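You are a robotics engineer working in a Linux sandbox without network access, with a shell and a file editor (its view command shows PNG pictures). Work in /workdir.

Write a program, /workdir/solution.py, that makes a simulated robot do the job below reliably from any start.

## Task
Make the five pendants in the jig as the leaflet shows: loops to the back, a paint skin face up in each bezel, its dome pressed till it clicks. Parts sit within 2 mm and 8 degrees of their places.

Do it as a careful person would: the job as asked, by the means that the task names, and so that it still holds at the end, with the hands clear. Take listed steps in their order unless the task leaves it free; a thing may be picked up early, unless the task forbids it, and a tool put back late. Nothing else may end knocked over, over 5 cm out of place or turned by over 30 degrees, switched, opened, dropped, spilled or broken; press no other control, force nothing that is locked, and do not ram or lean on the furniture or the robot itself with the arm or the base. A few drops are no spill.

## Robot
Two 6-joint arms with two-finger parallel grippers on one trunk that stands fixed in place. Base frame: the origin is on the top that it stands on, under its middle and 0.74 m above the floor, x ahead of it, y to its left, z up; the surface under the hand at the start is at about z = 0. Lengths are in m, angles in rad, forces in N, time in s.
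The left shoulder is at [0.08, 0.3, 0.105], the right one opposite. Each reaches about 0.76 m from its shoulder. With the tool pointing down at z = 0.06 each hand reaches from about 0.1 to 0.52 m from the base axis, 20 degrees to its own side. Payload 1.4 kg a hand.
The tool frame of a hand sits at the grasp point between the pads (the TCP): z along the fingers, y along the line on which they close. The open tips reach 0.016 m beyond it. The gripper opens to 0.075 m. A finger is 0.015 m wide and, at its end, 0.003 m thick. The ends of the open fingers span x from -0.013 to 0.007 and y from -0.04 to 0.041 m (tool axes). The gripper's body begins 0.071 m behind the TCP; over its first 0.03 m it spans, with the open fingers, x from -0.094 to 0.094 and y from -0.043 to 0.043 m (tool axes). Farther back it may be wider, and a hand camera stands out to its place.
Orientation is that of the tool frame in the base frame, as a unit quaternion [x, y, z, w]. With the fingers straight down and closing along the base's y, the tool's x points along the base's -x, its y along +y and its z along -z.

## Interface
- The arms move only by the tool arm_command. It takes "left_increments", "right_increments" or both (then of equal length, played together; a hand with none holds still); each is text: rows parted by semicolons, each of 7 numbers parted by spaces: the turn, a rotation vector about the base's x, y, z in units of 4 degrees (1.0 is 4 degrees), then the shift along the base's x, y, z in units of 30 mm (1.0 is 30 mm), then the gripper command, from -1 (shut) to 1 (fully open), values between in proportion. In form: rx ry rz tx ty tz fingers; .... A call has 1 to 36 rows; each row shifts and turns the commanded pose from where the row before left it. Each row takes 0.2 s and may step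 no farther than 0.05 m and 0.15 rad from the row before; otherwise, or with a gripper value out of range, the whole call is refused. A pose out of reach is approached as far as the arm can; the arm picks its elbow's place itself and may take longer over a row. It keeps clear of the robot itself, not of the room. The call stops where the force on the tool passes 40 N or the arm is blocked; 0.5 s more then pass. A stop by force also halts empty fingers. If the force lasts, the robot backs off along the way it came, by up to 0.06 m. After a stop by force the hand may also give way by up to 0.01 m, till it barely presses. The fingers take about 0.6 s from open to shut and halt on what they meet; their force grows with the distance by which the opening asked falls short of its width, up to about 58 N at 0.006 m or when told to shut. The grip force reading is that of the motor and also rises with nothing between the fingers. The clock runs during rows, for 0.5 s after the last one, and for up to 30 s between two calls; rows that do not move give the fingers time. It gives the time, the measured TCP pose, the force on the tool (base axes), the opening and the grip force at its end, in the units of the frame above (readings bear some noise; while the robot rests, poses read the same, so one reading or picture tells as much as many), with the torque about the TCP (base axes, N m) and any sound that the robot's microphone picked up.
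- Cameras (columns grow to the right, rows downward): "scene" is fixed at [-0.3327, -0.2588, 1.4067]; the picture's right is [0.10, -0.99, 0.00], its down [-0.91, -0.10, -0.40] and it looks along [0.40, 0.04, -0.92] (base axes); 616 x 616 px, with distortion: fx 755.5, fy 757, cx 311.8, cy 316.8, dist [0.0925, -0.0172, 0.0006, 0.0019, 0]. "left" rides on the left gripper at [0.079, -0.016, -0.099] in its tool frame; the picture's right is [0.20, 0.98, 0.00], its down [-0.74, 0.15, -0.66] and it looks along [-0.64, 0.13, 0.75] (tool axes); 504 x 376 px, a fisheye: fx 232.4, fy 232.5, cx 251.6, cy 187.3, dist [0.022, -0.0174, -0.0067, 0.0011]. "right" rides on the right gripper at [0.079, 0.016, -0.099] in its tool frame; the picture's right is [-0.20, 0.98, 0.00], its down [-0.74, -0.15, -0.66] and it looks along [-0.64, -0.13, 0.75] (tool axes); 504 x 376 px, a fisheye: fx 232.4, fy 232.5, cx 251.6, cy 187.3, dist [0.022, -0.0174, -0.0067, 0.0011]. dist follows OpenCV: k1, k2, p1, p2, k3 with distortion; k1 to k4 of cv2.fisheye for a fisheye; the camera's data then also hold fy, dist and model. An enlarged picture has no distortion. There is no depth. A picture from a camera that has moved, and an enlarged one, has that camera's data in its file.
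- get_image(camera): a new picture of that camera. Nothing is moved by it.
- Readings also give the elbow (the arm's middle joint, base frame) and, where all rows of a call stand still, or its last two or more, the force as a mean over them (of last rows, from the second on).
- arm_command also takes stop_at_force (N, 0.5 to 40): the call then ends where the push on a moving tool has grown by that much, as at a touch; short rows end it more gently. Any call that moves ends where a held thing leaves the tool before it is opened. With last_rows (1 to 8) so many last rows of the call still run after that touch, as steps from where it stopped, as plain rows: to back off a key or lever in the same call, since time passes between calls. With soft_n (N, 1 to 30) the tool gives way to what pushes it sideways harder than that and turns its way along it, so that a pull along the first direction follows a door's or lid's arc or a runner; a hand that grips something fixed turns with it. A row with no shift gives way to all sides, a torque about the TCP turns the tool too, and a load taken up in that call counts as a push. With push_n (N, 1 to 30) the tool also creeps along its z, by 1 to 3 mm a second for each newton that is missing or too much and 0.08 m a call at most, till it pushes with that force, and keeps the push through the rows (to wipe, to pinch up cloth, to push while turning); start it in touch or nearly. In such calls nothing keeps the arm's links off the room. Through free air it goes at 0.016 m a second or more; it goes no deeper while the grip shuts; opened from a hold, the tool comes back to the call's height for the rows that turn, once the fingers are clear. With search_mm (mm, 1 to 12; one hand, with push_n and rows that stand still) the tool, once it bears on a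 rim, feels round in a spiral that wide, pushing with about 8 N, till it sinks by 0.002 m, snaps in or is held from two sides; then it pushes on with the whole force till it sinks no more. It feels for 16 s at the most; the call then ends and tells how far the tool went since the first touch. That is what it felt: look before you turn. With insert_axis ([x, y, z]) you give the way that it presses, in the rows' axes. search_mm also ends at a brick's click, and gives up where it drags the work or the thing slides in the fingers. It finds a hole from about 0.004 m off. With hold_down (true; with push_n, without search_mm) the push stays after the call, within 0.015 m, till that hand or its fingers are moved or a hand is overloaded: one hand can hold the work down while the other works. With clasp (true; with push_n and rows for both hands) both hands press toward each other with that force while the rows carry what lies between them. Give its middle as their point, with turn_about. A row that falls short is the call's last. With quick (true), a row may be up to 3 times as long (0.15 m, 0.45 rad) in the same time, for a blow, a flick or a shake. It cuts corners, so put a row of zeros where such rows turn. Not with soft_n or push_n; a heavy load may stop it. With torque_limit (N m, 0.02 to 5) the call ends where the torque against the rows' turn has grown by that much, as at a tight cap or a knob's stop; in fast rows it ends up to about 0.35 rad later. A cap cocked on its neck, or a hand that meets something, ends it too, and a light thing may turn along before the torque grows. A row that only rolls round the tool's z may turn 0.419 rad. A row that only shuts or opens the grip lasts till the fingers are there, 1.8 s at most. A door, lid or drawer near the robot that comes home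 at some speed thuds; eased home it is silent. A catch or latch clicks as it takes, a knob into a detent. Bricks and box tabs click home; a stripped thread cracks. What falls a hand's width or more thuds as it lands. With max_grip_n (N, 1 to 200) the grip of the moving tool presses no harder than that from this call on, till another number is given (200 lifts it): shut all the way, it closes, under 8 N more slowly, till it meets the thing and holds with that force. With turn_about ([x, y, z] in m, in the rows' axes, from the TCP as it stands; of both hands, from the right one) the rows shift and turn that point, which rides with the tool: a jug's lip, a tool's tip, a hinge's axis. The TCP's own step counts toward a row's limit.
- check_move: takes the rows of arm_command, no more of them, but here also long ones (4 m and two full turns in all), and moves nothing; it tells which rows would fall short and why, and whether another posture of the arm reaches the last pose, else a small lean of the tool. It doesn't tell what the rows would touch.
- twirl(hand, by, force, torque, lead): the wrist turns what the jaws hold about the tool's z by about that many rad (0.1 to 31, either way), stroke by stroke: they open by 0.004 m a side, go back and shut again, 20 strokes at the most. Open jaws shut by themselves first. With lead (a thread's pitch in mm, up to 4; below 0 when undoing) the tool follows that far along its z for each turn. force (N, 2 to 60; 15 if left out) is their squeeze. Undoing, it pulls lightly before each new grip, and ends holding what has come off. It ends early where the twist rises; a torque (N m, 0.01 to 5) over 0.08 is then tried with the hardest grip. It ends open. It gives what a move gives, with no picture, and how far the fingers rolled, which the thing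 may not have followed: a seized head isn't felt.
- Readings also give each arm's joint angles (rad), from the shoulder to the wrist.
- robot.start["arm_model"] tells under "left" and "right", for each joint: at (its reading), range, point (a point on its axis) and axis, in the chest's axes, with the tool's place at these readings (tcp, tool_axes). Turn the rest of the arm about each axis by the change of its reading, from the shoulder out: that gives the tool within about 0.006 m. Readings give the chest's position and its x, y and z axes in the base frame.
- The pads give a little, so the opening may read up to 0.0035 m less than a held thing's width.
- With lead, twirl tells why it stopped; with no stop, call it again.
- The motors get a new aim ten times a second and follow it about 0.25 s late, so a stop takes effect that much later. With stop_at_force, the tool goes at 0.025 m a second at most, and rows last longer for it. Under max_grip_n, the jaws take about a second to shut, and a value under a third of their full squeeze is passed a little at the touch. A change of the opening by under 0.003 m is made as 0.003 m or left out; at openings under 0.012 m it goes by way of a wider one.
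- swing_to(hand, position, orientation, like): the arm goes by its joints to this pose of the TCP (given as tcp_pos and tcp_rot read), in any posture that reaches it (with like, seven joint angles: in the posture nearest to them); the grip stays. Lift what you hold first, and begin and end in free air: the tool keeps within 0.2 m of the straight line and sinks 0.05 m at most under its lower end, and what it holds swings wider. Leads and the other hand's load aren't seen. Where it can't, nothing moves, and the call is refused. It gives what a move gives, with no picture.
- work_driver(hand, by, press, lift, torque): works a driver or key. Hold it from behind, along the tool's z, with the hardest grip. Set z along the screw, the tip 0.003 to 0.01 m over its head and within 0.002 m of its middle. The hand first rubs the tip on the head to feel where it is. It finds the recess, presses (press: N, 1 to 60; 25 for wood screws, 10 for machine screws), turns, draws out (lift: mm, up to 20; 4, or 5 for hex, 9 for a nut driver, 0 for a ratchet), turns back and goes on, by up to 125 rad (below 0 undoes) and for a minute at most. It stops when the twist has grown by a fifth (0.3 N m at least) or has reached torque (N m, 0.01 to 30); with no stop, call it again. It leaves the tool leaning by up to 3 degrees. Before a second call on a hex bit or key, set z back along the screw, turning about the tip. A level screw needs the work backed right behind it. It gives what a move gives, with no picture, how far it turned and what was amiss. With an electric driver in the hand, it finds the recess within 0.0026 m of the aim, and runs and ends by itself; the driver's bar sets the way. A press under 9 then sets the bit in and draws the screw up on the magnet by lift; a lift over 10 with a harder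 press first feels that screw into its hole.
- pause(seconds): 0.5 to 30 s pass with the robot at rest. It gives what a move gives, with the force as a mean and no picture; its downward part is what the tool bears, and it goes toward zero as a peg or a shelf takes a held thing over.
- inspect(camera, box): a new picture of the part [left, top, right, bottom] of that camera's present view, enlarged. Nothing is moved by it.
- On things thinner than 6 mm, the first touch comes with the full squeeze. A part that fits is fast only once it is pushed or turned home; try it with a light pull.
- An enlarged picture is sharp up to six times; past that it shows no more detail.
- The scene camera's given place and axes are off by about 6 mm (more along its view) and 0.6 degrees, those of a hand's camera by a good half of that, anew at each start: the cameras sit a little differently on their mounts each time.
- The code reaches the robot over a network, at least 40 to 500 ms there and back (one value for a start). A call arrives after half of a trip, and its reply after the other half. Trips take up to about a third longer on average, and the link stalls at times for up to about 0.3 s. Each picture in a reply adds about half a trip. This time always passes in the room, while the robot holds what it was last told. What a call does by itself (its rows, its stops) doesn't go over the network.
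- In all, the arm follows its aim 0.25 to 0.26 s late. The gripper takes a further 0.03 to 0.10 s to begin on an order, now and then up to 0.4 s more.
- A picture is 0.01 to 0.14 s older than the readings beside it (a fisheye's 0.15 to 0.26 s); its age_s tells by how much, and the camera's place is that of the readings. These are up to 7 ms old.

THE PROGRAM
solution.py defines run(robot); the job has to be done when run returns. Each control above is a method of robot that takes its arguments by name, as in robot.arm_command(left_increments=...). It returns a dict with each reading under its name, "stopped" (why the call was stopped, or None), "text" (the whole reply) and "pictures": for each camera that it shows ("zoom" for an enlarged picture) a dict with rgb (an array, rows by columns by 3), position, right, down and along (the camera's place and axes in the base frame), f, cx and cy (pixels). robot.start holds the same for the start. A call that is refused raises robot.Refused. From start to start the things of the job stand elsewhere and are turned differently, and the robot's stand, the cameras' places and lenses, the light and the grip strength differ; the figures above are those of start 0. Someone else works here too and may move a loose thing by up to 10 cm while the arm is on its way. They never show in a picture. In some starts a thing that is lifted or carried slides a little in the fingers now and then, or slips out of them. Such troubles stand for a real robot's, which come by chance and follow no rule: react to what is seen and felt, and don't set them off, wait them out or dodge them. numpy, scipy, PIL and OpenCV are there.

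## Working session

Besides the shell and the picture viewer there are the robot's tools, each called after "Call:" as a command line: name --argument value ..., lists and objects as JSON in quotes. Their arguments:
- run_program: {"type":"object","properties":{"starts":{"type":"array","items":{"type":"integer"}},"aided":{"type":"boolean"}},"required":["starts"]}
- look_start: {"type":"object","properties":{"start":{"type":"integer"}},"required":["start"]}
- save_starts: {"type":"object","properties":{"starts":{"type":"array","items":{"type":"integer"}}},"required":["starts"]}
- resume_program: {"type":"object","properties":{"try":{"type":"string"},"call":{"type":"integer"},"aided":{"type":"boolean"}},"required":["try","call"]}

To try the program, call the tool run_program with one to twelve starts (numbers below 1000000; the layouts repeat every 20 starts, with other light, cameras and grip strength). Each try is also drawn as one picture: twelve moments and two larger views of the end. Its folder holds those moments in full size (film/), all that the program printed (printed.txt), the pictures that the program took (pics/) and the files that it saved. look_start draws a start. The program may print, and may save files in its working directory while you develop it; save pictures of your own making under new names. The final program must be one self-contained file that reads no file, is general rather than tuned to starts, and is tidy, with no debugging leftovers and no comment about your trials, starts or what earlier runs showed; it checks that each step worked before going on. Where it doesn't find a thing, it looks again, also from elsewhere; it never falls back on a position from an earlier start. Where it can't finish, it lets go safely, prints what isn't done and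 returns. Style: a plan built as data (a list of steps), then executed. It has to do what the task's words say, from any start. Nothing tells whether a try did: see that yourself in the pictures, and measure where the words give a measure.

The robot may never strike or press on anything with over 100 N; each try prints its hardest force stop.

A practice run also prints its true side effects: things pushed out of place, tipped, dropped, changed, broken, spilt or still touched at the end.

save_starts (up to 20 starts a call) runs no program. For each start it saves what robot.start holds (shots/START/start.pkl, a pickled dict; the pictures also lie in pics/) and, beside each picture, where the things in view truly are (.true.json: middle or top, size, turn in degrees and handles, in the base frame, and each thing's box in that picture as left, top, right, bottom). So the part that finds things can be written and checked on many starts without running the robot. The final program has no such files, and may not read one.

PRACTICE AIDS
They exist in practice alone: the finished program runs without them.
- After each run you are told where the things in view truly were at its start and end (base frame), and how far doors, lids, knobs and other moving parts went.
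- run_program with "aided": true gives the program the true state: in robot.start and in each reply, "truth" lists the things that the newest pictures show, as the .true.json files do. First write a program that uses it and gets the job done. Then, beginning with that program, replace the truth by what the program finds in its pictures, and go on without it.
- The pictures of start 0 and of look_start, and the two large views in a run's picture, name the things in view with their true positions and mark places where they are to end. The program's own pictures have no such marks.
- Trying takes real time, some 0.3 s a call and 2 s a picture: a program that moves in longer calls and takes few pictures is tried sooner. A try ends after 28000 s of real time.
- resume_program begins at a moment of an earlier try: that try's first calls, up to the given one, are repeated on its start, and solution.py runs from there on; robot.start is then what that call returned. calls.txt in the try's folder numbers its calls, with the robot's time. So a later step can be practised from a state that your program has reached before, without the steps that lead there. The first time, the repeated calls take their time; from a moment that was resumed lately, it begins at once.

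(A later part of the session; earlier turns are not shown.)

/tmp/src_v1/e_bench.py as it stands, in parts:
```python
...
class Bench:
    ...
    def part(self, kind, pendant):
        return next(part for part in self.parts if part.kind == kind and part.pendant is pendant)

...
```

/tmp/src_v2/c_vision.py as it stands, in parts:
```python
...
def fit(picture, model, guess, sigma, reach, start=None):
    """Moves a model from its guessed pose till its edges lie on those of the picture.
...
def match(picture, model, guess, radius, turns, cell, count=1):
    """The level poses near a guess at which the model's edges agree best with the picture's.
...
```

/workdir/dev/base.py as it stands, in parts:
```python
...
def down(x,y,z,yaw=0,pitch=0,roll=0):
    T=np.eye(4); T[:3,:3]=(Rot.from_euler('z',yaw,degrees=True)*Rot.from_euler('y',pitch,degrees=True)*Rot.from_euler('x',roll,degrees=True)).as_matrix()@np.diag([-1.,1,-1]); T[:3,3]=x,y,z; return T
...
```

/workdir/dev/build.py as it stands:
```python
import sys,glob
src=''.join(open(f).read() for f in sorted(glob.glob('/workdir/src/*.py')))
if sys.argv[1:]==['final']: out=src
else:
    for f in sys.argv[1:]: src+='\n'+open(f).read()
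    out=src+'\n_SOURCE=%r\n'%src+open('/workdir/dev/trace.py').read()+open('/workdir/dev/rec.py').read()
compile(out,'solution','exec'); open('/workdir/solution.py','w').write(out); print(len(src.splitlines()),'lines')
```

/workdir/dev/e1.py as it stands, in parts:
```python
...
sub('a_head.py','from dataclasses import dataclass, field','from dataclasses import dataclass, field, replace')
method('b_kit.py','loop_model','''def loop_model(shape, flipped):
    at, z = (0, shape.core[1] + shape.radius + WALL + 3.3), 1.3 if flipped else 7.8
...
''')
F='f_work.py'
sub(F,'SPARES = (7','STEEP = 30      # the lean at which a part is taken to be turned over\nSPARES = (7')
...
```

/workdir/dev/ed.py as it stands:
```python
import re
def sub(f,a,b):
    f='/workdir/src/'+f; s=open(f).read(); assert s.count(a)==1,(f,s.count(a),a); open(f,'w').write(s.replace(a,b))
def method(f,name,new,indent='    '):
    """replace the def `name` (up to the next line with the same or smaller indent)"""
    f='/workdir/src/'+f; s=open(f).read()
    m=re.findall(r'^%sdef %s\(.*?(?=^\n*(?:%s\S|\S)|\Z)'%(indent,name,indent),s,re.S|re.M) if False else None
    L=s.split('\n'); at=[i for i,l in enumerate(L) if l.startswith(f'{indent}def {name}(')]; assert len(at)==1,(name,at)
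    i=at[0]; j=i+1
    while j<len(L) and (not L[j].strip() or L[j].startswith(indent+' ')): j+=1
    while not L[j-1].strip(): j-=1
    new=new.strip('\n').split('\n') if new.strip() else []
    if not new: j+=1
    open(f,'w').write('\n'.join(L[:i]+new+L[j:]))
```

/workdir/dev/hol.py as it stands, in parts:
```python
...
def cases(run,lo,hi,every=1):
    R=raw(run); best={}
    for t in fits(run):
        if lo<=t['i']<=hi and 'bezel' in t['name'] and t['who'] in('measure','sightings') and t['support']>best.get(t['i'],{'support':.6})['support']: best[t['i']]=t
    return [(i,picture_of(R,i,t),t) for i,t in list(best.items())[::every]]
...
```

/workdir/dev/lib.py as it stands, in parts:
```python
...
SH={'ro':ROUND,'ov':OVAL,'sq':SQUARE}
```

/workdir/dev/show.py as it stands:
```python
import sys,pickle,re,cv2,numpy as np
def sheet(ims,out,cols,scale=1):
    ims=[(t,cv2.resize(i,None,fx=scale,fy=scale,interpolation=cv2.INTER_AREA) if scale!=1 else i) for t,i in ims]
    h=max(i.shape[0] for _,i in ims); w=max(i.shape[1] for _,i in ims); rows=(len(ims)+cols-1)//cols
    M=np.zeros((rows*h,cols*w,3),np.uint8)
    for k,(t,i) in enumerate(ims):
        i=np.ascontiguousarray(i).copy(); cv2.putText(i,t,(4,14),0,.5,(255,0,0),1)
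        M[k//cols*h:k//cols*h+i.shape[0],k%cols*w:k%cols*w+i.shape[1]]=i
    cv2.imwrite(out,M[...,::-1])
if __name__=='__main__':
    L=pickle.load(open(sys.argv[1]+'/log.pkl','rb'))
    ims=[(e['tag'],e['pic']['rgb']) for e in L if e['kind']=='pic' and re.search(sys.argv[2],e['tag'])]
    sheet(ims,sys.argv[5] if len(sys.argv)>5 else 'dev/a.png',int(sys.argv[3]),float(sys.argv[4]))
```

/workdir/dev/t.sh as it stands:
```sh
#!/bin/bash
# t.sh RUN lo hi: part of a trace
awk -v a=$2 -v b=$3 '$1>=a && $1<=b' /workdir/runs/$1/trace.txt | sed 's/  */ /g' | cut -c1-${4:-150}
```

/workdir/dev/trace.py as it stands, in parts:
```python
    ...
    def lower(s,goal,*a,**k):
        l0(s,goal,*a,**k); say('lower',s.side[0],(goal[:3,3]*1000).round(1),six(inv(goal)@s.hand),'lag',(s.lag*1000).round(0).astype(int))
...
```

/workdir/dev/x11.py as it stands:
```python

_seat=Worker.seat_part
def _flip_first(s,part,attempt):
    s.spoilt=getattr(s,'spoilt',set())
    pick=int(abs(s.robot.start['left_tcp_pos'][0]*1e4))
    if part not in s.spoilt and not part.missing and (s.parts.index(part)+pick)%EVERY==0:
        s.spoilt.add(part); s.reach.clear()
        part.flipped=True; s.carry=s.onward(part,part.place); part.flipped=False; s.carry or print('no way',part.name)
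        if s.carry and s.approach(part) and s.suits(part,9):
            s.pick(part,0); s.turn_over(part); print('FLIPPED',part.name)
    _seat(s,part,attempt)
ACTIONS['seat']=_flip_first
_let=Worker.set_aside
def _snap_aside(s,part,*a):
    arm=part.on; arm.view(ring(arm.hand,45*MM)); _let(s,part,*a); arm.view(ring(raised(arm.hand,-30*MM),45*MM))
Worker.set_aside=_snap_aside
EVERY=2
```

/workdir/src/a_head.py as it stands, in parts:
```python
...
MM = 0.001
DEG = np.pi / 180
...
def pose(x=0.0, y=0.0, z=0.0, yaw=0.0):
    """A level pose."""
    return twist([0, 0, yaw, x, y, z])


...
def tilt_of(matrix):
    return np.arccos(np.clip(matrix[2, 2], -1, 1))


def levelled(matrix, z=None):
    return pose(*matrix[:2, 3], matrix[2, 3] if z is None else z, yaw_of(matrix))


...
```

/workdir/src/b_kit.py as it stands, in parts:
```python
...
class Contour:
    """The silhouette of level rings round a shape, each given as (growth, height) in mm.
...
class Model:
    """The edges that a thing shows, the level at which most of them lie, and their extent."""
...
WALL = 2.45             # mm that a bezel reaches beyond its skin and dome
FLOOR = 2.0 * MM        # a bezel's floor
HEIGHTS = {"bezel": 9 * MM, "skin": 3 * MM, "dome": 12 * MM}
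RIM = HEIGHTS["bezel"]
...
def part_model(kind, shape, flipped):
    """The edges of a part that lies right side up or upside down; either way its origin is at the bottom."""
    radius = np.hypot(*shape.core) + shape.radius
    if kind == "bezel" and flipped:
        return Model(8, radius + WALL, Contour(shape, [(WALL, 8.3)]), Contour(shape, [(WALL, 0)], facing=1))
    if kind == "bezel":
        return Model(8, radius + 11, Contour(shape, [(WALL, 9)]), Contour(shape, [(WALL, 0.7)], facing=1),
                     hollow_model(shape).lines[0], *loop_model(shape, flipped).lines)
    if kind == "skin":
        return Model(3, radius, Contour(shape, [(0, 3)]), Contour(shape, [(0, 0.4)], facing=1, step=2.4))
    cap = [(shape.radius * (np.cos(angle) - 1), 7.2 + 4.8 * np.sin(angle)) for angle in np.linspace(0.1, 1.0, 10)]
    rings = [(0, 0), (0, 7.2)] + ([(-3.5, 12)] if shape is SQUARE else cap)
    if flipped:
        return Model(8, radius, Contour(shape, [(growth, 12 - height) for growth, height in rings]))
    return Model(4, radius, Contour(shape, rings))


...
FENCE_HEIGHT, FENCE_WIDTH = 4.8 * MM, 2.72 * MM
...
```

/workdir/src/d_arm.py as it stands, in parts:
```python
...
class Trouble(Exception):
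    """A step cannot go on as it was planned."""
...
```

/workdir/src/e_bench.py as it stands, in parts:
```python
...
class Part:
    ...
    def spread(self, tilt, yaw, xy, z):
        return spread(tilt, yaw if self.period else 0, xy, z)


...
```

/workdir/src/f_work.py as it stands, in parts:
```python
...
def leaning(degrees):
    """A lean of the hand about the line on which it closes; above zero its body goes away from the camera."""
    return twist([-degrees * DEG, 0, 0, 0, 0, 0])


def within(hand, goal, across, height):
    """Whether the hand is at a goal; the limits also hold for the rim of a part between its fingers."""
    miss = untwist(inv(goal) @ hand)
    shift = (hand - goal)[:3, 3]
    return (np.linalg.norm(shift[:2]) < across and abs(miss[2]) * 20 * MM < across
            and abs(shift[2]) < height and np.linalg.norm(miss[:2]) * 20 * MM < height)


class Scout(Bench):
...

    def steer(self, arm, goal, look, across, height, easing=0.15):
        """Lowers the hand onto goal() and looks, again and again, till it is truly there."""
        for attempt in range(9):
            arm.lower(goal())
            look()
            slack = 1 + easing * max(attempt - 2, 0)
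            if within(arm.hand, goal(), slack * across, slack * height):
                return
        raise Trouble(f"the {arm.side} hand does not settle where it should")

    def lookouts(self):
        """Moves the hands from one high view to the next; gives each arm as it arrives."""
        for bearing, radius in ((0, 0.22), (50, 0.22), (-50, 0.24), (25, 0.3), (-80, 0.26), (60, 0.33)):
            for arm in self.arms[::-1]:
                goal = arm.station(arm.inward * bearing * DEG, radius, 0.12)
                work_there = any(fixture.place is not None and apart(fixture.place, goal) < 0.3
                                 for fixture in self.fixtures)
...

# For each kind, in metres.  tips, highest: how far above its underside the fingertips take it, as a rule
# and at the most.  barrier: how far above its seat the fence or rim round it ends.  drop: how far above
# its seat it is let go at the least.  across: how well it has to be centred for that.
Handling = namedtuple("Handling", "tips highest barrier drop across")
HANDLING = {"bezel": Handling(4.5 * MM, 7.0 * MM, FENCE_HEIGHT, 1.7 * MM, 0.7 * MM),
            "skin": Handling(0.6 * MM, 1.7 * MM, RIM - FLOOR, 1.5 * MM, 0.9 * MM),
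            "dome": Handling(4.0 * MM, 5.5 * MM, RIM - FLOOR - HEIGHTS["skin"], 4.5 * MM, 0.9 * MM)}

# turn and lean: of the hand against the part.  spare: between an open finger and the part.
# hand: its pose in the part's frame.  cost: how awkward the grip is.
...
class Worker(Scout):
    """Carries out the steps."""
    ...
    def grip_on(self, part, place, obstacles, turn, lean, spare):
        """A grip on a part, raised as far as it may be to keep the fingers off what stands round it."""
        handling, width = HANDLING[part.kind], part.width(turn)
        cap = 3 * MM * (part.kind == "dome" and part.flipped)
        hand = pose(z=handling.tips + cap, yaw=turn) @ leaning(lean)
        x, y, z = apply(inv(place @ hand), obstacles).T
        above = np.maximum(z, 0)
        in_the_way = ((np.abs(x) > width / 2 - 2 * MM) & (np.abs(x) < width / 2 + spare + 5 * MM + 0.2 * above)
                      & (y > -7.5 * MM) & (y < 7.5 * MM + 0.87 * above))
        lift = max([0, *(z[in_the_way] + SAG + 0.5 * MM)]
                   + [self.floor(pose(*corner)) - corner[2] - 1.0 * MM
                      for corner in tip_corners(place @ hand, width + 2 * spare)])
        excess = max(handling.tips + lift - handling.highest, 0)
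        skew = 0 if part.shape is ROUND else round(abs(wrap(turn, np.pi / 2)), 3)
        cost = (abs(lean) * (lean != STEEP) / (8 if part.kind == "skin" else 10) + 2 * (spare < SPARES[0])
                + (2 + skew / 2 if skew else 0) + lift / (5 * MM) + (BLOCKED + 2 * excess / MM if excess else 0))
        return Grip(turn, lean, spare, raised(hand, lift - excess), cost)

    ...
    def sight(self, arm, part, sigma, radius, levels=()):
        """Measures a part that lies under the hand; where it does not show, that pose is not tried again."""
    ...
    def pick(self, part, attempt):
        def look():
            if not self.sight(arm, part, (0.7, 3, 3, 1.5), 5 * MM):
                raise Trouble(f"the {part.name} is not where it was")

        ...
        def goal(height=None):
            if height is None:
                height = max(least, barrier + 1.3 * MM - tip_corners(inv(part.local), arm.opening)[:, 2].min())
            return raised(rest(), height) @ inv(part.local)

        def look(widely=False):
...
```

```bash
cd /workdir/dev; ./t.sh 038_start4 0 50 130 | grep -E "==|PRINT|noticed|choose|play" | head -30
```

```text
8 noticed clear round dome [ 123. -663. 15.] -90 notice_parts
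9 == look_over [ 232. -520.]
14 == look_over [217. 49.]
20 == look_over [203. -90.]
24 == look_over [ 171. -646.]
27 == look_over [ 236. -432.]
30 == look_over [ 236. -382.]
33 == look_over [ 236. -482.]
36 == topple [ 236. -432.]
40 play {'max_grip_n': 15} w 0.0 F [0.2, -0.8, 0.0] z 98.5 
45 == look_over [ 309. -421.] clear oval dome
47 noticed clear oval dome [ 301. -423. 0.] -170 notice_parts
49 choose clear oval dome right turn 90 lean 0 spare 7.0 tips 4.0 cost 0.0 spin 180 seat
49 == approach clear oval dome
```

Call:
resume_program --try "036_start58" --call 128

```text
start 58: the program ran to its end; ended at 764 s after 172 calls; force stops 0; side effects: none; picture: runs/039_start58/film.png
truly, at the start (base frame, m): round bezel middle [0.208, 0.183, 0.02], turned -99.0 degrees; round paint skin middle [0.309, -0.263, 0.016], turned -123.0 degrees; oval bezel middle [0.268, 0.383, 0.02], turned -113.0 degrees; oval paint skin middle [0.315, 0.296, 0.016], turned -112.0 degrees; round bezel middle [0.279, 0.161, 0.02], turned -103.0 degrees; round paint skin middle [0.335, 0.363, 0.016], turned -107.0 degrees; square bezel middle [0.228, 0.25, 0.02], turned -100.0 degrees; square paint skin middle [0.282, -0.328, 0.016], turned -108.0 degrees; square bezel middle [0.248, 0.315, 0.02], turned -119.0 degrees; square paint skin middle [0.295, 0.229, 0.016], turned -97.0 degrees; round glass dome middle [0.214, -0.299, 0.021], turned -121.0 degrees; oval glass dome middle [0.255, -0.392, 0.021], turned -117.0 degrees; round glass dome middle [0.16, -0.429, 0.021], turned -113.0 degrees; square glass dome middle [0.241, -0.235, 0.021], turned -109.0 degrees; square glass dome middle [0.187, -0.364, 0.021], turned -105.0 degrees; bezel board middle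 [0.27, 0.273, 0.008], turned -107.0 degrees
truly, at the end (base frame, m): round bezel middle [0.208, 0.182, 0.02], turned -99.0 degrees; round paint skin middle [0.309, -0.263, 0.016], turned -123.0 degrees; oval bezel middle [0.268, 0.383, 0.02], turned -113.0 degrees; oval paint skin middle [0.315, 0.296, 0.016], turned -112.0 degrees; round bezel middle [0.235, -0.094, 0.021], turned -90.0 degrees; round paint skin middle [0.335, 0.363, 0.016], turned -107.0 degrees; square bezel middle [0.228, 0.249, 0.02], turned -100.0 degrees; square paint skin middle [0.282, -0.328, 0.016], turned -108.0 degrees; square bezel middle [0.248, 0.315, 0.02], turned -119.0 degrees; square paint skin middle [0.295, 0.229, 0.016], turned -97.0 degrees; round glass dome middle [0.214, -0.299, 0.021], turned -121.0 degrees; oval glass dome middle [0.255, -0.392, 0.021], turned -117.0 degrees; round glass dome middle [0.16, -0.429, 0.021], turned -113.0 degrees; square glass dome middle [0.241, -0.235, 0.021], turned -109.0 degrees; square glass dome middle [0.187, -0.364, 0.021], turned -105.0 degrees; bezel board middle [0.269, 0.273, 0.008], turned -107.0 degrees
To seat the silver round bezel: the left hand does not settle where it should.
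{'seat'}
```

```bash
cd /workdir/dev; ./t.sh 039_start58 0 180 130 | grep -E "==|PRINT|noticed|choose|stopped" | cut -c1-120
```

```text
5 noticed pink round skin [ 307. -262. 15.] -90 notice_parts
5 noticed clear round dome [ 212. -299. 15.] -90 notice_parts
5 noticed clear square dome [ 240. -234. 15.] -108 notice_parts
5 noticed clear oval dome [ 255. -391. 15.] -117 notice_parts
5 noticed orange square skin [ 281. -326. 15.] -107 notice_parts
6 noticed purple square skin [291. 227. 15.] -96 notice_parts
6 noticed gold square bezel [240. 314. 15.] -119 notice_parts
6 noticed gold round bezel [201. 181. 15.] -99 notice_parts
6 noticed green oval skin [310. 294. 15.] -111 notice_parts
6 noticed silver square bezel [220. 248. 15.] -100 notice_parts
6 noticed blue round skin [330. 360. 15.] -90 notice_parts
6 noticed copper oval bezel [260. 381. 15.] -116 notice_parts
6 == look_over [ 208. -411.]
11 noticed clear square dome [ 182. -363. 15.] -105 notice_parts
11 noticed clear round dome [ 155. -429. 15.] -90 notice_parts
11 == look_over [248. 206.]
17 == look_over [318. 43.]
20 == look_over [318. 93.]
23 == look_over [318. -7.]
26 == topple [318. 43.]
35 == look_over [364. 32.] silver round bezel
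38 noticed silver round bezel^ [362. 31. -1.] -52 notice_stray
38 choose silver round bezel^ left turn 315 lean 0 spare 7.0 tips 4.5 cost 0.0 spin 0 POST
38 == approach silver round bezel
42 == pick silver round bezel 
57 == put silver round bezel
69 choose silver round bezel^ left turn 345 lean 30 spare 7.0 tips 4.5 cost 0.0 spin 0 POST
69 == approach silver round bezel
73 == pick silver round bezel 
95 PRINT To seat the silver round bezel: the left hand does not settle where it should.
98 choose silver round bezel^ right turn 225 lean 24 spare 7.0 tips 4.5 cost 2.4 spin 0 POST
98 == approach silver round bezel
102 choose silver round bezel^ left turn 345 lean 30 spare 7.0 tips 4.5 cost 0.0 spin 0 POST
102 == approach silver round bezel
107 == pick silver round bezel 
116 == turn_over silver round bezel
127 == set_aside silver round bezel 
132 == look_over [177. 98.]
134 noticed silver round bezel [220. 17. 16.] -87 notice_parts
134 choose silver round bezel right turn 0 lean 0 spare 7.0 tips 6.8 cost 0.5 spin 0 seat
134 == approach silver round bezel
139 == look_over [177. 148.]
143 noticed silver round bezel [177. 108. -0.] 24 notice_stray
145 choose silver round bezel right turn 0 lean -12 spare 7.0 tips 4.5 cost 1.2 spin 0 seat
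145 == approach silver round bezel
150 == pick silver round bezel 
157 == put silver round bezel
169 == is_seated right silver round bezel 
171 PRINT {'seat'}
```

```bash
cd /workdir/dev; ./t.sh 039_start58 69 127 140 | grep -v "fit " | cut -c1-135
```

```text
69 choose silver round bezel^ left turn 345 lean 30 spare 7.0 tips 4.5 cost 0.0 spin 0 POST
69 == approach silver round bezel
71 lower l [273.2 150.5 46. ] [ 0.5 -0.4 0.1 | 1.26 -1.52 2.05] lag [-10 28 11 -10 5 -27]
73 locate ro-bezel^ True 0.93/92 x3 [ -2.6 -4.3 2.5 | 0.17 -0.47 -3.51] sight tilt 5 z 11.5
73 == pick silver round bezel 
74 lower l [272.2 157. 26.2] [ -0.0 -0.4 0.0 | -0.11 -0.59 -0.55] lag [-10 31 6 -5 7 -30]
75 locate ro-bezel^ True 0.98/92 x1 [ 0.7 0.8 0.0 | -1.38 1.80 -3.44] sight tilt 4 z 7.9
75 within [ -0.5 -1.3 -0.5 | 1.55 -3.47 1.81] False
76 lower l [271.5 158.8 22.6] [ -0.1 -0.2 -0.0 | -1.48 -0.40 -0.39] lag [ -9 34 2 -3 8 -29]
77 locate ro-bezel^ True 0.83/92 x1 [ -0.8 -1.0 0.0 | 0.09 -0.32 -1.41] sight tilt 5 z 6.5
77 within [ 0.4 0.8 0.6 | -1.53 -0.92 0.98] True
78 lower l [271.5 158.4 11. ] [ -0.1 0.0 0.1 | 0.72 -1.13 1.58] lag [-10 35 5 -8 9 -30]
79 locate ro-bezel^ True 0.84/92 x1 [ -0.6 -0.9 0.0 | 0.12 0.07 -0.01] sight tilt 6 z 6.5
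79 within [ 0.2 0.9 0.6 | 0.74 -1.25 1.51] False
80 lower l [271.6 158.5 11. ] [ -0.2 0.1 -0.0 | -0.65 -2.03 1.40] lag [-10 37 6 -13 11 -28]
81 locate ro-bezel^ True 0.84/92 x1 [ -0.7 -0.6 -0.0 | -0.32 -0.71 -0.61] sight tilt 7 z 5.9
81 within [ 0.3 0.7 0.4 | -0.43 -1.73 2.28] False
82 lower l [271.2 157.9 10.4] [ 0.2 0.1 -0.2 | 1.26 -1.17 2.82] lag [-11 39 12 -21 9 -28]
83 locate ro-bezel^ True 0.85/92 x1 [ -0.6 -0.5 -0.0 | 0.70 0.69 0.20] sight tilt 8 z 6.1
83 within [ 0.6 0.7 0.1 | 0.85 -1.84 2.18] False
84 lower l [271.9 158.5 10.6] [ -0.6 -0.3 0.6 | -0.18 -1.86 2.01] lag [ -8 39 11 -26 14 -29]
85 locate ro-bezel^ True 0.84/92 x1 [ -0.7 -0.6 -0.0 | -0.37 0.47 -0.65] sight tilt 9 z 5.4
85 within [ -0.1 0.4 1.0 | 0.41 -2.54 2.35] False
86 lower l [271.7 159.1 9.8] [ -0.3 -0.3 -0.1 | 1.45 -2.03 2.91] lag [ -7 40 15 -32 18 -28]
87 locate ro-bezel^ True 0.83/92 x1 [ -0.7 -0.6 0.0 | 0.08 -0.42 -0.65] sight tilt 10 z 4.8
87 within [ 0.2 0.4 0.3 | 1.39 -2.09 3.61] False
88 lower l [271.7 158.6 9.2] [ -0.3 -0.6 0.2 | 1.32 -2.88 3.31] lag [ -6 40 15 -36 22 -30]
89 locate ro-bezel^ True 0.83/92 x1 [ -0.7 -0.6 -0.0 | -0.18 -0.56 -0.26] sight tilt 11 z 4.6
89 within [ 0.2 0.1 0.5 | 1.47 -2.56 3.77] False
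90 lower l [271.4 158.2 9. ] [ -0.7 -0.5 0.4 | 1.27 -3.67 2.99] lag [ -5 40 17 -38 29 -33]
91 locate ro-bezel^ True 0.83/92 x1 [ -0.7 -0.6 0.0 | -0.21 0.31 -0.17] sight tilt 12 z 4.3
91 within [ -0.1 0.2 0.8 | 1.68 -4.01 2.94] False
92 lower l [271.3 158.5 8.8] [ -0.5 -0.4 0.4 | 0.26 -3.46 3.42] lag [ -3 40 17 -39 34 -34]
93 locate ro-bezel^ True 0.80/92 x2 [ -0.8 -0.7 -0.0 | -0.03 -0.23 -0.89] sight tilt 13 z 3.5
93 within [ 0.1 0.4 0.8 | 0.38 -3.78 4.25] False
94 lower l [271.2 158.2 7.9] [ -0.1 -0.2 -0.1 | 0.53 -3.95 4.43] lag [ -3 40 19 -39 36 -34]
95 locate ro-bezel^ True 0.80/92 x2 [ -0.9 -0.5 -0.0 | 0.00 0.03 -0.64] sight tilt 14 z 2.9
95 within [ 0.6 0.5 0.3 | 0.69 -4.40 4.88] False
95 PRINT To seat the silver round bezel: the left hand does not settle where it should.
98 choose silver round bezel^ right turn 225 lean 24 spare 7.0 tips 4.5 cost 2.4 spin 0 POST
98 == approach silver round bezel
100 lower r [271.3 158.2 46. ] [ -0.7 0.2 -0.4 | 1.45 -3.70 3.71] lag [ -4 13 -10 5 10 -11]
102 locate ro-bezel^ True 1.00/108 x3 [ 8.3 9.9 -2.3 | 1.00 -0.49 4.62] sight tilt 1 z 7.6
102 choose silver round bezel^ left turn 345 lean 30 spare 7.0 tips 4.5 cost 0.0 spin 0 POST
102 == approach silver round bezel
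105 lower l [271.5 164. 46. ] [ 0.5 -0.3 -0.1 | 0.24 -2.35 0.15] lag [-12 30 9 -10 12 -28]
107 locate ro-bezel^ True 0.97/92 x1 [ -0.0 -0.0 2.5 | -0.28 -0.03 0.53] sight tilt 1 z 8.2
107 == pick silver round bezel 
108 lower l [271.4 157.4 21.4] [ 0.2 0.5 0.2 | 0.12 -0.10 0.71] lag [-14 29 13 -15 9 -30]
109 locate ro-bezel^ True 0.98/92 x1 [ 0.1 0.0 -0.0 | -0.30 -0.03 0.09] sight tilt 1 z 8.2
109 within [ 0.2 0.4 0.2 | 0.40 0.04 0.69] True
110 lower l [271.1 157.4 12.7] [ 0.1 -0.4 -0.1 | -0.21 0.58 -0.22] lag [-12 32 9 -11 10 -30]
111 locate ro-bezel^ True 0.82/92 x2 [ -0.9 -0.5 -0.1 | 0.24 0.07 -1.82] sight tilt 2 z 6.4
111 within [ 0.9 0.2 0.3 | -0.34 -0.51 1.26] False
112 lower l [271.3 157.5 10.9] [ -0.0 0.2 0.1 | -0.64 -0.42 0.91] lag [-12 32 10 -15 9 -30]
113 locate ro-bezel^ True 0.84/92 x1 [ -1.0 -0.7 -0.0 | -0.11 0.14 0.23] sight tilt 3 z 6.7
113 within [ 0.8 0.9 0.6 | -0.42 -0.47 0.62] True
114 play {'max_grip_n': 15} w 39.8 F [-0.6, -0.1, 3.3] z 11.6 
116 locate ro-bezel^ True 0.90/72 x1 [ -2.3 0.6 -0.0 | 0.08 -0.67 0.58] pick tilt 5 z 28.6
116 == turn_over silver round bezel
118 lower l [359.3 39.1 42.4] [ 0.4 -0.3 0.0 | -0.44 3.69 0.13] lag [-5 19 11 -6 11 -5]
120 lower l [357.4 36.6 22.5] [ -0.3 0.3 0.2 | -0.53 -1.41 -0.15] lag [-6 18 11 -9 11 -8]
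121 within [ -0.1 0.1 0.3 | -0.72 -1.22 -0.50] True
122 play {'max_grip_n': 4} w 40.2 F [-0.2, -0.1, 0.1] z 20.4 
127 == set_aside silver round bezel 
```

```bash
cd /workdir/dev; ./t.sh 039_start58 38 73 140 | grep -E "locate|register|play" | cut -c1-135;  ./t.sh 039_start58 100 107 140 | grep -E "register" | cut -c1-135; OMP_NUM_THREADS=1 python3 v.py 039_start58 67,72,73,79,95,101,102,107,113 3 1.0
```

```text
38 locate ro-bezel False 0.00/0 x41 [ 0.0 0.0 0.0 | 0.00 0.00 0.00] notice_stray tilt 0 z 4.0
38 locate ro-bezel^ True 0.98/125 x2 [ -0.1 -0.8 38.4 | 0.48 -2.28 -5.04] notice_stray tilt 1 z -1.0
41 fit JIG_AND_PLATE 0.93/410 x1 [ 0.7 -0.2 0.3 | -0.64 1.57 -1.06] register
42 locate ro-bezel^ True 0.87/103 x3 [ 10.8 -1.8 -17.9 | -1.16 0.22 0.79] sight tilt 11 z -0.3
44 locate ro-bezel^ True 0.72/127 x15 [-11.4 -0.2 -23.6 | 2.14 -1.08 -0.34] sight tilt 1 z -0.8
47 locate ro-bezel^ True 0.94/122 x1 [ 0.0 -1.5 42.1 | -0.63 0.64 -0.05] sight tilt 0 z -0.8
50 locate ro-bezel^ True 0.96/123 x1 [ 0.6 -0.1 0.0 | -0.67 0.40 0.54] sight tilt 0 z -0.3
52 locate ro-bezel^ True 0.96/123 x1 [ 0.1 0.0 -0.0 | 0.07 -0.22 -0.61] sight tilt 0 z -0.9
54 locate ro-bezel^ True 0.95/123 x1 [ 0.0 0.0 -0.0 | -0.01 -0.18 0.28] sight tilt 0 z -0.6
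55 play {'max_grip_n': 15} w 40.6 F [0.1, -0.6, 0.9] z 0.6 
57 locate ro-bezel^ True 0.90/103 x1 [ 0.1 -0.0 0.0 | -0.14 -0.05 0.05] pick tilt 1 z 21.0
61 fit BOARD 0.92/145 x39 [ 0.2 0.8 -0.2 | -0.80 1.61 1.95] register
64 fit BOARD 0.94/147 x39 [ -0.4 -0.2 0.1 | 0.23 0.32 -0.40] register
67 fit BOARD 0.93/147 x39 [ -0.1 0.0 0.0 | 0.03 -0.02 0.33] register
68 play {'max_grip_n': 15} w 52.3 F [0.0, 0.4, -0.1] z 17.7 
72 fit BOARD 1.00/96 x1 [ 0.6 1.6 0.6 | -7.21 -3.25 -3.25] register
73 locate ro-bezel^ True 0.93/92 x3 [ -2.6 -4.3 2.5 | 0.17 -0.47 -3.51] sight tilt 5 z 11.5
101 fit BOARD 1.00/113 x1 [ -1.7 1.4 -0.2 | -7.07 -3.41 9.36] register
106 fit BOARD 1.00/92 x1 [ 0.3 0.2 -0.1 | 6.17 2.52 0.37] register
```

View /workdir/dev/a.png

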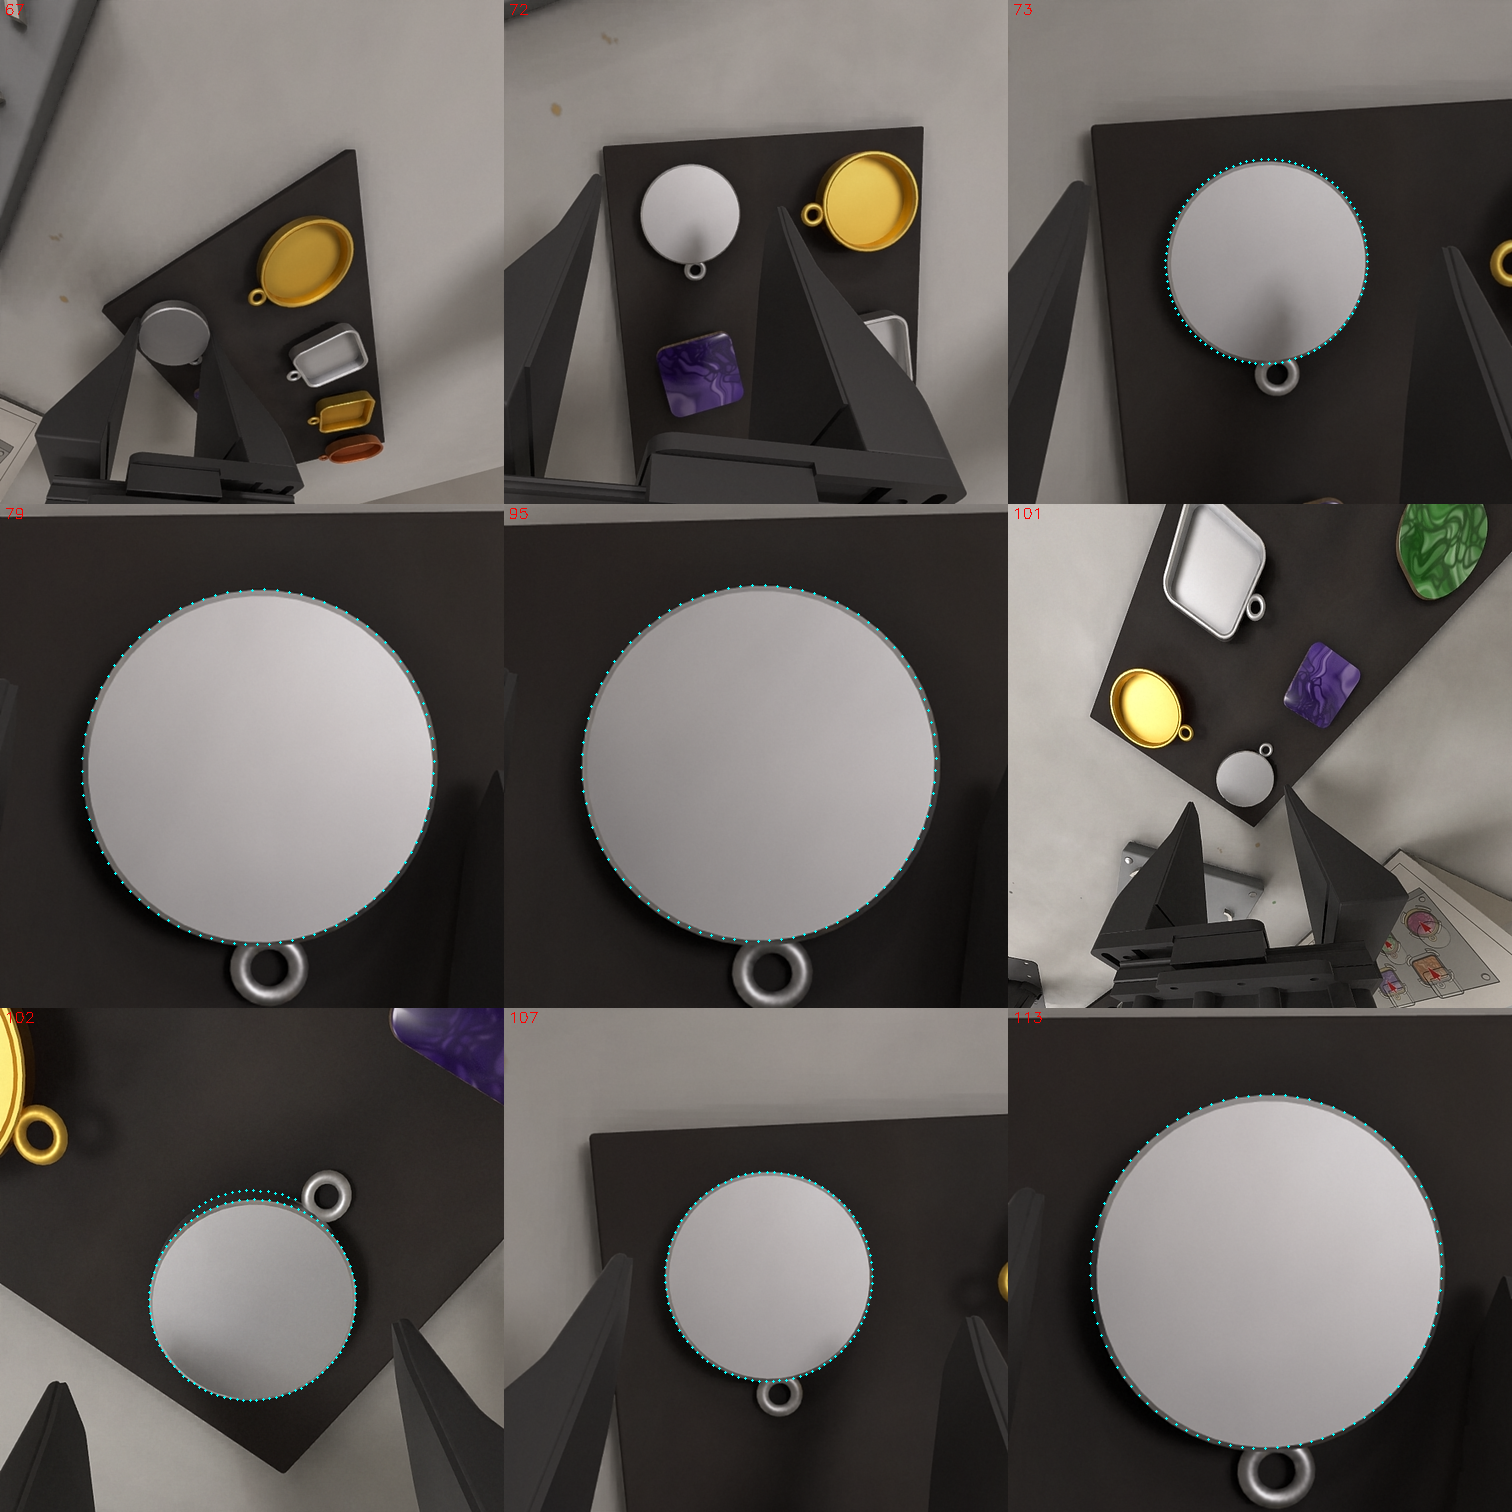

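```bash
cd /workdir/dev; cat > fb.py <<'EOF'
from lib import *
from hol import cases
def models(s):
    r=np.hypot(*s.core)+s.radius+WALL
    foot=Contour(s,[(WALL,0)],facing=1)
    return {'old':Model(8,r,Contour(s,[(WALL,8.3)]),foot),
            'in':Model(8,r,Contour(s,[(WALL-.7,9)]),foot),
            'both':Model(8,r,Contour(s,[(WALL-.7,9)]),Contour(s,[(WALL-.7,9),(WALL,8.3)],step=2.4),foot),
            'both.7':Model(8,r,Contour(s,[(WALL-.7,9)]),Contour(s,[(WALL-.7,9),(WALL,8.3)],step=2.4),Contour(s,[(WALL,.7)],facing=1))}
for a in [('039_start58',38,55),('039_start58',73,81),('039_start58',102,114),('036_start58',58,116),('036_start58',415,523),('036_start58',624,678),('036_start40',150,204),('026_start33',27,56)]:
    C=cases(*a); C=C[::1+len(C)//9]; print(a)
    for n in ('old','in','both','both.7'):
        out=[]
        for i,p,t in C:
            m=models(SH[t['name'][:2]])[n]; g=levelled(t['pose']); g=g if t['pose'][2,3]<22 else t['pose']
            f=fit(p,m,g,spread(1.5,3,3,5),2*MM); out.append('%d:%.2f z%4.1f t%.0f'%(i,f.support,f.pose[2,3]*1000,tilt_of(f.pose)/DEG))
        print('  %-6s'%n,' '.join(out))
EOF
OMP_NUM_THREADS=1 python3 fb.py
```

```text
('039_start58', 38, 55)
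  old    38:0.98 z-1.3 t1 42:0.72 z 0.2 t2 44:0.96 z-0.8 t0 47:0.93 z-0.9 t1 50:0.61 z 0.3 t3 52:0.58 z-0.6 t3 54:0.60 z-0.5 t3
  in     38:0.83 z 6.7 t0 42:0.91 z-0.0 t1 44:0.91 z-0.8 t0 47:0.95 z-0.8 t1 50:0.98 z-0.2 t1 52:0.99 z-0.8 t0 54:0.98 z-0.6 t0
  both   38:0.75 z 0.2 t0 42:0.87 z-0.2 t0 44:0.91 z-0.7 t0 47:0.93 z-0.8 t1 50:0.96 z-0.3 t0 52:0.99 z-0.8 t0 54:0.98 z-0.6 t0
  both.7 38:0.77 z 1.3 t1 42:0.87 z 0.2 t0 44:0.91 z-0.1 t1 47:0.92 z-0.4 t1 50:0.92 z 0.1 t0 52:0.99 z-0.4 t0 54:0.98 z-0.1 t0
('039_start58', 73, 81)
  old    73:0.92 z 8.4 t4 75:0.97 z 7.4 t0 77:0.79 z 5.5 t2 79:0.76 z 5.1 t1 81:0.75 z 4.4 t0
  in     73:0.93 z13.8 t4 75:0.97 z12.0 t0 77:0.77 z 9.7 t1 79:0.75 z 9.2 t1 81:0.75 z 8.6 t0
  both   73:0.71 z12.5 t2 75:0.69 z 9.7 t0 77:0.68 z 9.6 t0 79:0.69 z 9.1 t0 81:0.65 z 8.6 t0
  both.7 73:0.71 z12.5 t2 75:0.69 z 9.7 t0 77:0.68 z 9.6 t0 79:0.69 z 9.1 t0 81:0.65 z 8.6 t0
('039_start58', 102, 114)
  old    102:1.00 z 7.7 t1 107:0.96 z 8.4 t0 109:0.91 z 7.9 t4 111:0.89 z 7.4 t4 113:0.90 z 7.3 t5
  in     102:0.88 z12.5 t0 107:0.91 z12.6 t4 109:0.91 z12.2 t4 111:0.89 z11.5 t4 113:0.89 z11.3 t5
  both   102:0.68 z 8.5 t1 107:0.74 z11.2 t0 109:0.74 z10.6 t0 111:0.99 z 7.6 t0 113:0.98 z 7.5 t0
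  both.7 102:0.67 z 9.0 t2 107:0.74 z11.2 t0 109:0.74 z10.6 t0 111:0.99 z 7.6 t0 113:0.98 z 7.5 t0
('036_start58', 58, 116)
  old    58:1.00 z 8.9 t1 66:0.93 z20.0 t2 75:0.97 z21.5 t0 97:1.00 z 8.1 t0 103:1.00 z 7.4 t0 109:0.99 z 7.2 t0 116:1.00 z19.1 t0
  in     58:0.00 z 7.0 t0 66:0.93 z20.2 t2 75:0.91 z21.8 t0 97:1.00 z13.1 t0 103:1.00 z11.3 t0 109:0.99 z11.1 t0 116:1.00 z23.1 t0
  both   58:1.00 z 5.9 t1 66:0.92 z20.2 t2 75:0.93 z21.8 t0 97:0.70 z 9.5 t2 103:0.81 z 8.5 t3 109:0.81 z 8.2 t3 116:0.75 z21.0 t2
  both.7 58:1.00 z 5.9 t1 66:0.93 z20.7 t2 75:0.92 z22.5 t1 97:0.70 z 9.5 t2 103:0.81 z 8.5 t3 109:0.81 z 8.2 t3 116:0.75 z21.0 t2
('036_start58', 415, 523)
  old    415:1.00 z-4.1 t1 451:0.96 z-0.6 t1 468:0.95 z-0.9 t0 475:0.98 z22.1 t0 495:0.85 z 6.2 t5 501:0.83 z 5.2 t4 507:0.77 z 4.0 t2 516:0.97 z 8.3 t0 523:0.99 z25.3 t0
  in     415:1.00 z 2.3 t0 451:0.88 z-0.2 t0 468:0.77 z-0.5 t1 475:0.95 z22.6 t0 495:0.83 z10.3 t5 501:0.80 z 9.1 t4 507:0.77 z 8.1 t2 516:0.97 z13.2 t0 523:0.99 z29.3 t0
  both   415:0.94 z 0.9 t0 451:0.89 z-0.3 t0 468:0.79 z-0.7 t1 475:0.95 z22.6 t0 495:0.93 z 6.7 t0 501:0.95 z 6.0 t0 507:0.99 z 5.4 t0 516:0.66 z 9.7 t2 523:0.80 z25.2 t1
  both.7 415:0.94 z 0.9 t0 451:0.89 z 0.5 t0 468:0.83 z 0.3 t0 475:0.93 z23.3 t1 495:0.93 z 6.7 t0 501:0.95 z 6.0 t0 507:0.99 z 5.4 t0 516:0.66 z 9.7 t2 523:0.80 z25.2 t1
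('036_start58', 624, 678)
  old    624:1.00 z-3.6 t2 642:1.00 z-3.9 t2 651:0.98 z 2.8 t1 671:0.98 z 7.9 t0 675:0.99 z 7.5 t0
  in     624:1.00 z 3.0 t2 642:1.00 z 2.7 t1 651:0.95 z 2.7 t1 671:0.98 z13.2 t0 675:0.93 z11.7 t0
  both   624:0.92 z 1.3 t1 642:0.90 z 1.0 t1 651:0.95 z 2.8 t1 671:0.77 z10.5 t1 675:0.79 z 7.4 t0
  both.7 624:0.92 z 1.3 t1 642:0.90 z 1.0 t1 651:0.96 z 3.2 t1 671:0.77 z10.5 t1 675:0.79 z 7.4 t0
('036_start40', 150, 204)
  old    150:0.97 z10.8 t3 156:0.95 z-0.3 t0 161:0.87 z17.8 t1 183:0.99 z 8.7 t1 187:0.86 z 8.2 t1 191:0.88 z 8.3 t1 195:0.89 z 8.1 t1 199:0.88 z 8.0 t1 204:1.00 z22.2 t1
  in     150:0.95 z14.4 t1 156:0.76 z-0.1 t3 161:0.92 z18.2 t1 183:0.95 z13.4 t1 187:0.75 z12.1 t1 191:0.82 z12.0 t3 195:0.75 z11.8 t1 199:0.74 z11.8 t1 204:0.94 z26.6 t1
  both   150:0.92 z12.5 t1 156:0.87 z-0.3 t0 161:0.89 z18.3 t1 183:0.87 z 8.6 t1 187:0.90 z 8.1 t1 191:0.92 z 8.2 t1 195:0.91 z 8.0 t1 199:0.90 z 7.9 t1 204:0.79 z22.0 t2
  both.7 150:0.91 z14.4 t1 156:0.86 z-0.2 t0 161:0.86 z18.8 t2 183:0.87 z 8.6 t1 187:0.90 z 8.1 t1 191:0.92 z 8.2 t1 195:0.91 z 8.0 t1 199:0.90 z 7.9 t1 204:0.79 z22.0 t2
('026_start33', 27, 56)
  old    27:0.66 z 8.7 t3 32:0.43 z 6.1 t2 34:0.34 z 7.3 t3 39:0.25 z29.8 t3 42:0.99 z40.6 t0 45:0.91 z28.7 t1 47:0.93 z18.5 t0 50:0.94 z15.8 t0
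  in     27:0.74 z 9.3 t3 32:0.36 z 7.8 t1 34:0.33 z 9.3 t3 39:0.24 z30.7 t2 42:0.96 z40.9 t0 45:0.98 z28.9 t1 47:0.94 z18.9 t0 50:0.69 z16.9 t1
  both   27:0.70 z 8.9 t3 32:0.33 z 7.8 t1 34:0.33 z 9.0 t3 39:0.23 z30.8 t1 42:0.95 z40.9 t0 45:0.95 z28.9 t1 47:0.92 z18.8 t0 50:0.81 z16.0 t0
  both.7 27:0.70 z 9.6 t3 32:0.30 z 8.1 t1 34:0.33 z 9.3 t3 39:0.23 z31.0 t2 42:0.96 z41.7 t1 45:0.99 z29.9 t2 47:0.97 z19.9 t1 50:0.83 z16.5 t0
```

```bash
cd /workdir/dev; python3 - <<'EOF'
s=open('fb.py').read()
s=s.replace("'in':Model(8,r,Contour(s,[(WALL-.7,9)]),foot),","'in':Model(8,r,Contour(s,[(WALL-.7,9),(WALL,8.3)]),Contour(s,[(WALL-.7,9)],step=2.4),foot),").replace("('old','in','both','both.7')","('in',)")
open('fb.py','w').write(s)
EOF
OMP_NUM_THREADS=1 python3 fb.py | grep -v "^("; python3 - <<'EOF'
import glob,re,collections
# how often is the hand (by its readings) left > 1.3 mm high in successive strokes of one steer?
c=collections.Counter()
for f in sorted(glob.glob('/workdir/runs/0[23]*/trace.txt')):
    run=0; last=None
    for l in open(f):
        m=re.match(r'(\d+) lower (.) \[(.*?)\] \[.*?\|\s*(\S+)\s+(\S+)\s+(\S+)\]',l)
        if m: last=float(m[6]); i=m[1]
        elif ' within ' in l:
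            run=run+1 if last>1.3 else 0
            if run>=3: print(f.split('/')[-2],i,run,last)
            c[run]+=1
            if 'True' in l: run=0
print(c)
EOF
```

```text
  in     38:0.87 z-0.5 t0 42:0.82 z-0.1 t0 44:0.91 z-0.7 t0 47:0.93 z-0.9 t1 50:0.96 z-0.3 t0 52:0.96 z-0.8 t0 54:0.96 z-0.6 t0
  in     73:0.77 z 8.7 t1 75:0.98 z 7.4 t1 77:0.99 z 7.3 t1 79:0.96 z 6.9 t1 81:0.97 z 6.4 t1
  in     102:0.78 z 7.6 t0 107:0.82 z 8.3 t0 109:0.99 z 8.1 t0 111:0.98 z 7.7 t0 113:0.94 z 7.6 t0
  in     58:1.00 z 7.5 t1 66:0.92 z20.1 t2 75:0.96 z21.8 t0 97:0.81 z 8.0 t0 103:0.91 z 7.3 t0 109:0.90 z 7.1 t0 116:0.92 z19.1 t1
  in     415:0.95 z-2.8 t1 451:0.91 z-0.4 t0 468:0.86 z-0.8 t0 475:0.95 z22.4 t0 495:0.85 z 6.7 t0 501:0.89 z 6.1 t1 507:0.93 z 5.4 t1 516:0.80 z 8.2 t0 523:0.90 z25.3 t0
  in     624:0.95 z-2.2 t2 642:0.94 z-2.4 t1 651:0.97 z 2.8 t1 671:0.80 z 7.8 t0 675:0.89 z 7.4 t0
  in     150:0.87 z10.0 t1 156:0.90 z-0.3 t0 161:0.89 z18.2 t1 183:0.92 z 8.7 t1 187:0.88 z 8.1 t1 191:0.90 z 8.3 t1 195:0.92 z 8.0 t1 199:0.90 z 8.0 t1 204:0.91 z22.1 t1
  in     27:0.67 z 8.7 t3 32:0.32 z 7.2 t1 34:0.34 z 9.1 t1 39:0.24 z30.0 t3 42:0.98 z40.8 t0 45:0.93 z28.8 t1 47:0.93 z18.7 t0 50:0.88 z15.9 t0
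022_start17 148 3 2.8
022_start17 193 3 2.77
022_start17 195 4 2.4
022_start17 197 5 1.57
022_start17 293 3 3.86
022_start17 295 4 1.76
022_start17 448 3 1.47
022_start17 476 3 4.8
022_start17 478 4 2.8
022_start17 994 3 2.59
022_start17 1179 3 2.49
022_start17 1182 4 2.59
022_start17 1185 5 2.75
022_start17 1188 6 2.48
022_start17 1191 7 2.81
022_start17 1194 8 2.08
023_start16 297 3 5.71
023_start16 299 4 2.06
024_start4 624 3 1.45
024_start4 630 3 9.79
024_start4 632 4 7.91
024_start4 634 5 6.62
024_start4 636 6 6.97
024_start4 638 7 7.47
024_start4 640 8 7.46
024_start4 642 9 6.64
024_start9 124 3 3.07
024_start9 126 4 3.59
024_start9 128 5 3.23
024_start9 130 6 2.92
024_start9 132 7 3.5
024_start9 134 8 3.33
024_start9 136 9 3.12
024_start9 152 3 3.36
024_start9 154 4 2.99
024_start9 156 5 2.55
024_start9 158 6 2.96
024_start9 160 7 3.31
024_start9 162 8 3.12
024_start9 164 9 2.92
024_start9 214 3 2.49
024_start9 216 4 2.58
024_start9 218 5 2.49
024_start9 220 6 2.67
025_start4 110 3 5.44
025_start7 222 3 6.16
026_start34 324 3 2.21
028_start0 35 3 16.23
028_start0 37 4 17.1
028_start0 39 5 17.28
030_start0 102 3 1.54
033_start0 58 3 2.33
033_start0 60 4 1.73
033_start18 64 3 1.68
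033_start18 97 3 2.07
033_start18 135 3 1.31
036_start40 200 3 1.6
036_start58 500 3 1.82
036_start58 502 4 2.23
036_start58 504 5 1.76
036_start58 506 6 2.63
036_start58 508 7 1.99
036_start58 510 8 1.53
036_start58 570 3 1.59
039_start58 82 3 2.82
039_start58 84 4 2.01
039_start58 86 5 2.91
039_start58 88 6 3.31
039_start58 90 7 2.99
039_start58 92 8 3.42
039_start58 94 9 4.43
Counter({0: 2337, 1: 165, 2: 43, 3: 26, 4: 13, 5: 9, 6: 7, 7: 6, 8: 6, 9: 4})
```

```bash
cd /workdir/dev; cat > e.py <<'EOF'
from ed import *
sub('b_kit.py','''        return Model(8, radius + WALL, Contour(shape, [(WALL, 8.3)]), Contour(shape, [(WALL, 0)], facing=1))
''','''        return Model(8, radius + WALL, Contour(shape, [(WALL, 8.3), (WALL - 0.7, 9)]),
                     Contour(shape, [(WALL - 0.7, 9)], step=2.4), Contour(shape, [(WALL, 0)], facing=1))
''')
sub('f_work.py','''        cap = 3 * MM * (part.kind == "dome" and part.flipped)
        hand = pose(z=handling.tips + cap, yaw=turn) @ leaning(lean)
''','''        hand = pose(z=handling.tips + handling.higher * part.flipped, yaw=turn) @ leaning(lean)
''')
sub('f_work.py','''# For each kind, in metres.  tips, highest: how far above its underside the fingertips take it, as a rule
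# and at the most.  barrier: how far above its seat the fence or rim round it ends.  drop: how far above
# its seat it is let go at the least.  across: how well it has to be centred for that.
Handling = namedtuple("Handling", "tips highest barrier drop across")
HANDLING = {"bezel": Handling(4.5 * MM, 7.0 * MM, FENCE_HEIGHT, 1.7 * MM, 0.7 * MM),
            "skin": Handling(0.6 * MM, 1.7 * MM, RIM - FLOOR, 1.5 * MM, 0.9 * MM),
            "dome": Handling(4.0 * MM, 5.5 * MM, RIM - FLOOR - HEIGHTS["skin"], 4.5 * MM, 0.9 * MM)}
''','''# For each kind, in metres.  tips, highest: how far above its underside the fingertips take it, as a rule
# and at the most.  higher: how much more if it is upside down.  barrier: how far above its seat the fence
# or rim round it ends.  drop: how far above its seat it is let go at the least.  across: how well it has
# to be centred for that.
Handling = namedtuple("Handling", "tips highest higher barrier drop across")
HANDLING = {"bezel": Handling(4.5 * MM, 7.0 * MM, 1.5 * MM, FENCE_HEIGHT, 1.7 * MM, 0.7 * MM),
            "skin": Handling(0.6 * MM, 1.7 * MM, 0.0, RIM - FLOOR, 1.5 * MM, 0.9 * MM),
            "dome": Handling(4.0 * MM, 5.5 * MM, 3.0 * MM, RIM - FLOOR - HEIGHTS["skin"], 4.5 * MM, 0.9 * MM)}
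''')
method('f_work.py','steer','''
    def steer(self, arm, goal, look, across, height, easing=0.15):
        """Lowers the hand onto goal() and looks, again and again, till it is truly there or keeps being held up."""
        held_up = 0
        for attempt in range(9):
            arm.lower(goal())
            held_up += (arm.hand - goal())[2, 3] > 1.5 * MM
            look()
            slack = 1 + easing * max(attempt - 2, 0)
            if within(arm.hand, goal(), slack * across, slack * height):
                return
            if held_up > 3:
                break
        arm.failed.append(goal())
        raise Trouble(f"the {arm.side} hand does not settle where it should")
''')
sub('f_work.py','self.sight(arm, part, (0.7, 3, 3, 1.5), 5 * MM)','self.sight(arm, part, (0.4, 3, 3, 1.5), 5 * MM)')
EOF
python3 e.py; cat > abort.py <<'EOF'

_search=Worker.search
def _search_once(s,part):
    try: yield from _search(s,part)
    except Trouble as t:
        if 'nowhere' not in str(t): raise
        print('GIVE UP',part.name); s.failed_searches[part]=9; s.given_up=getattr(s,'given_up',0)+1
        if s.given_up>12: raise SystemError('abort')
        raise
Worker.search=_search_once
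EOF
cd ..; python3 dev/build.py dev/x11.py dev/abort.py
```

```text
1998 lines
```

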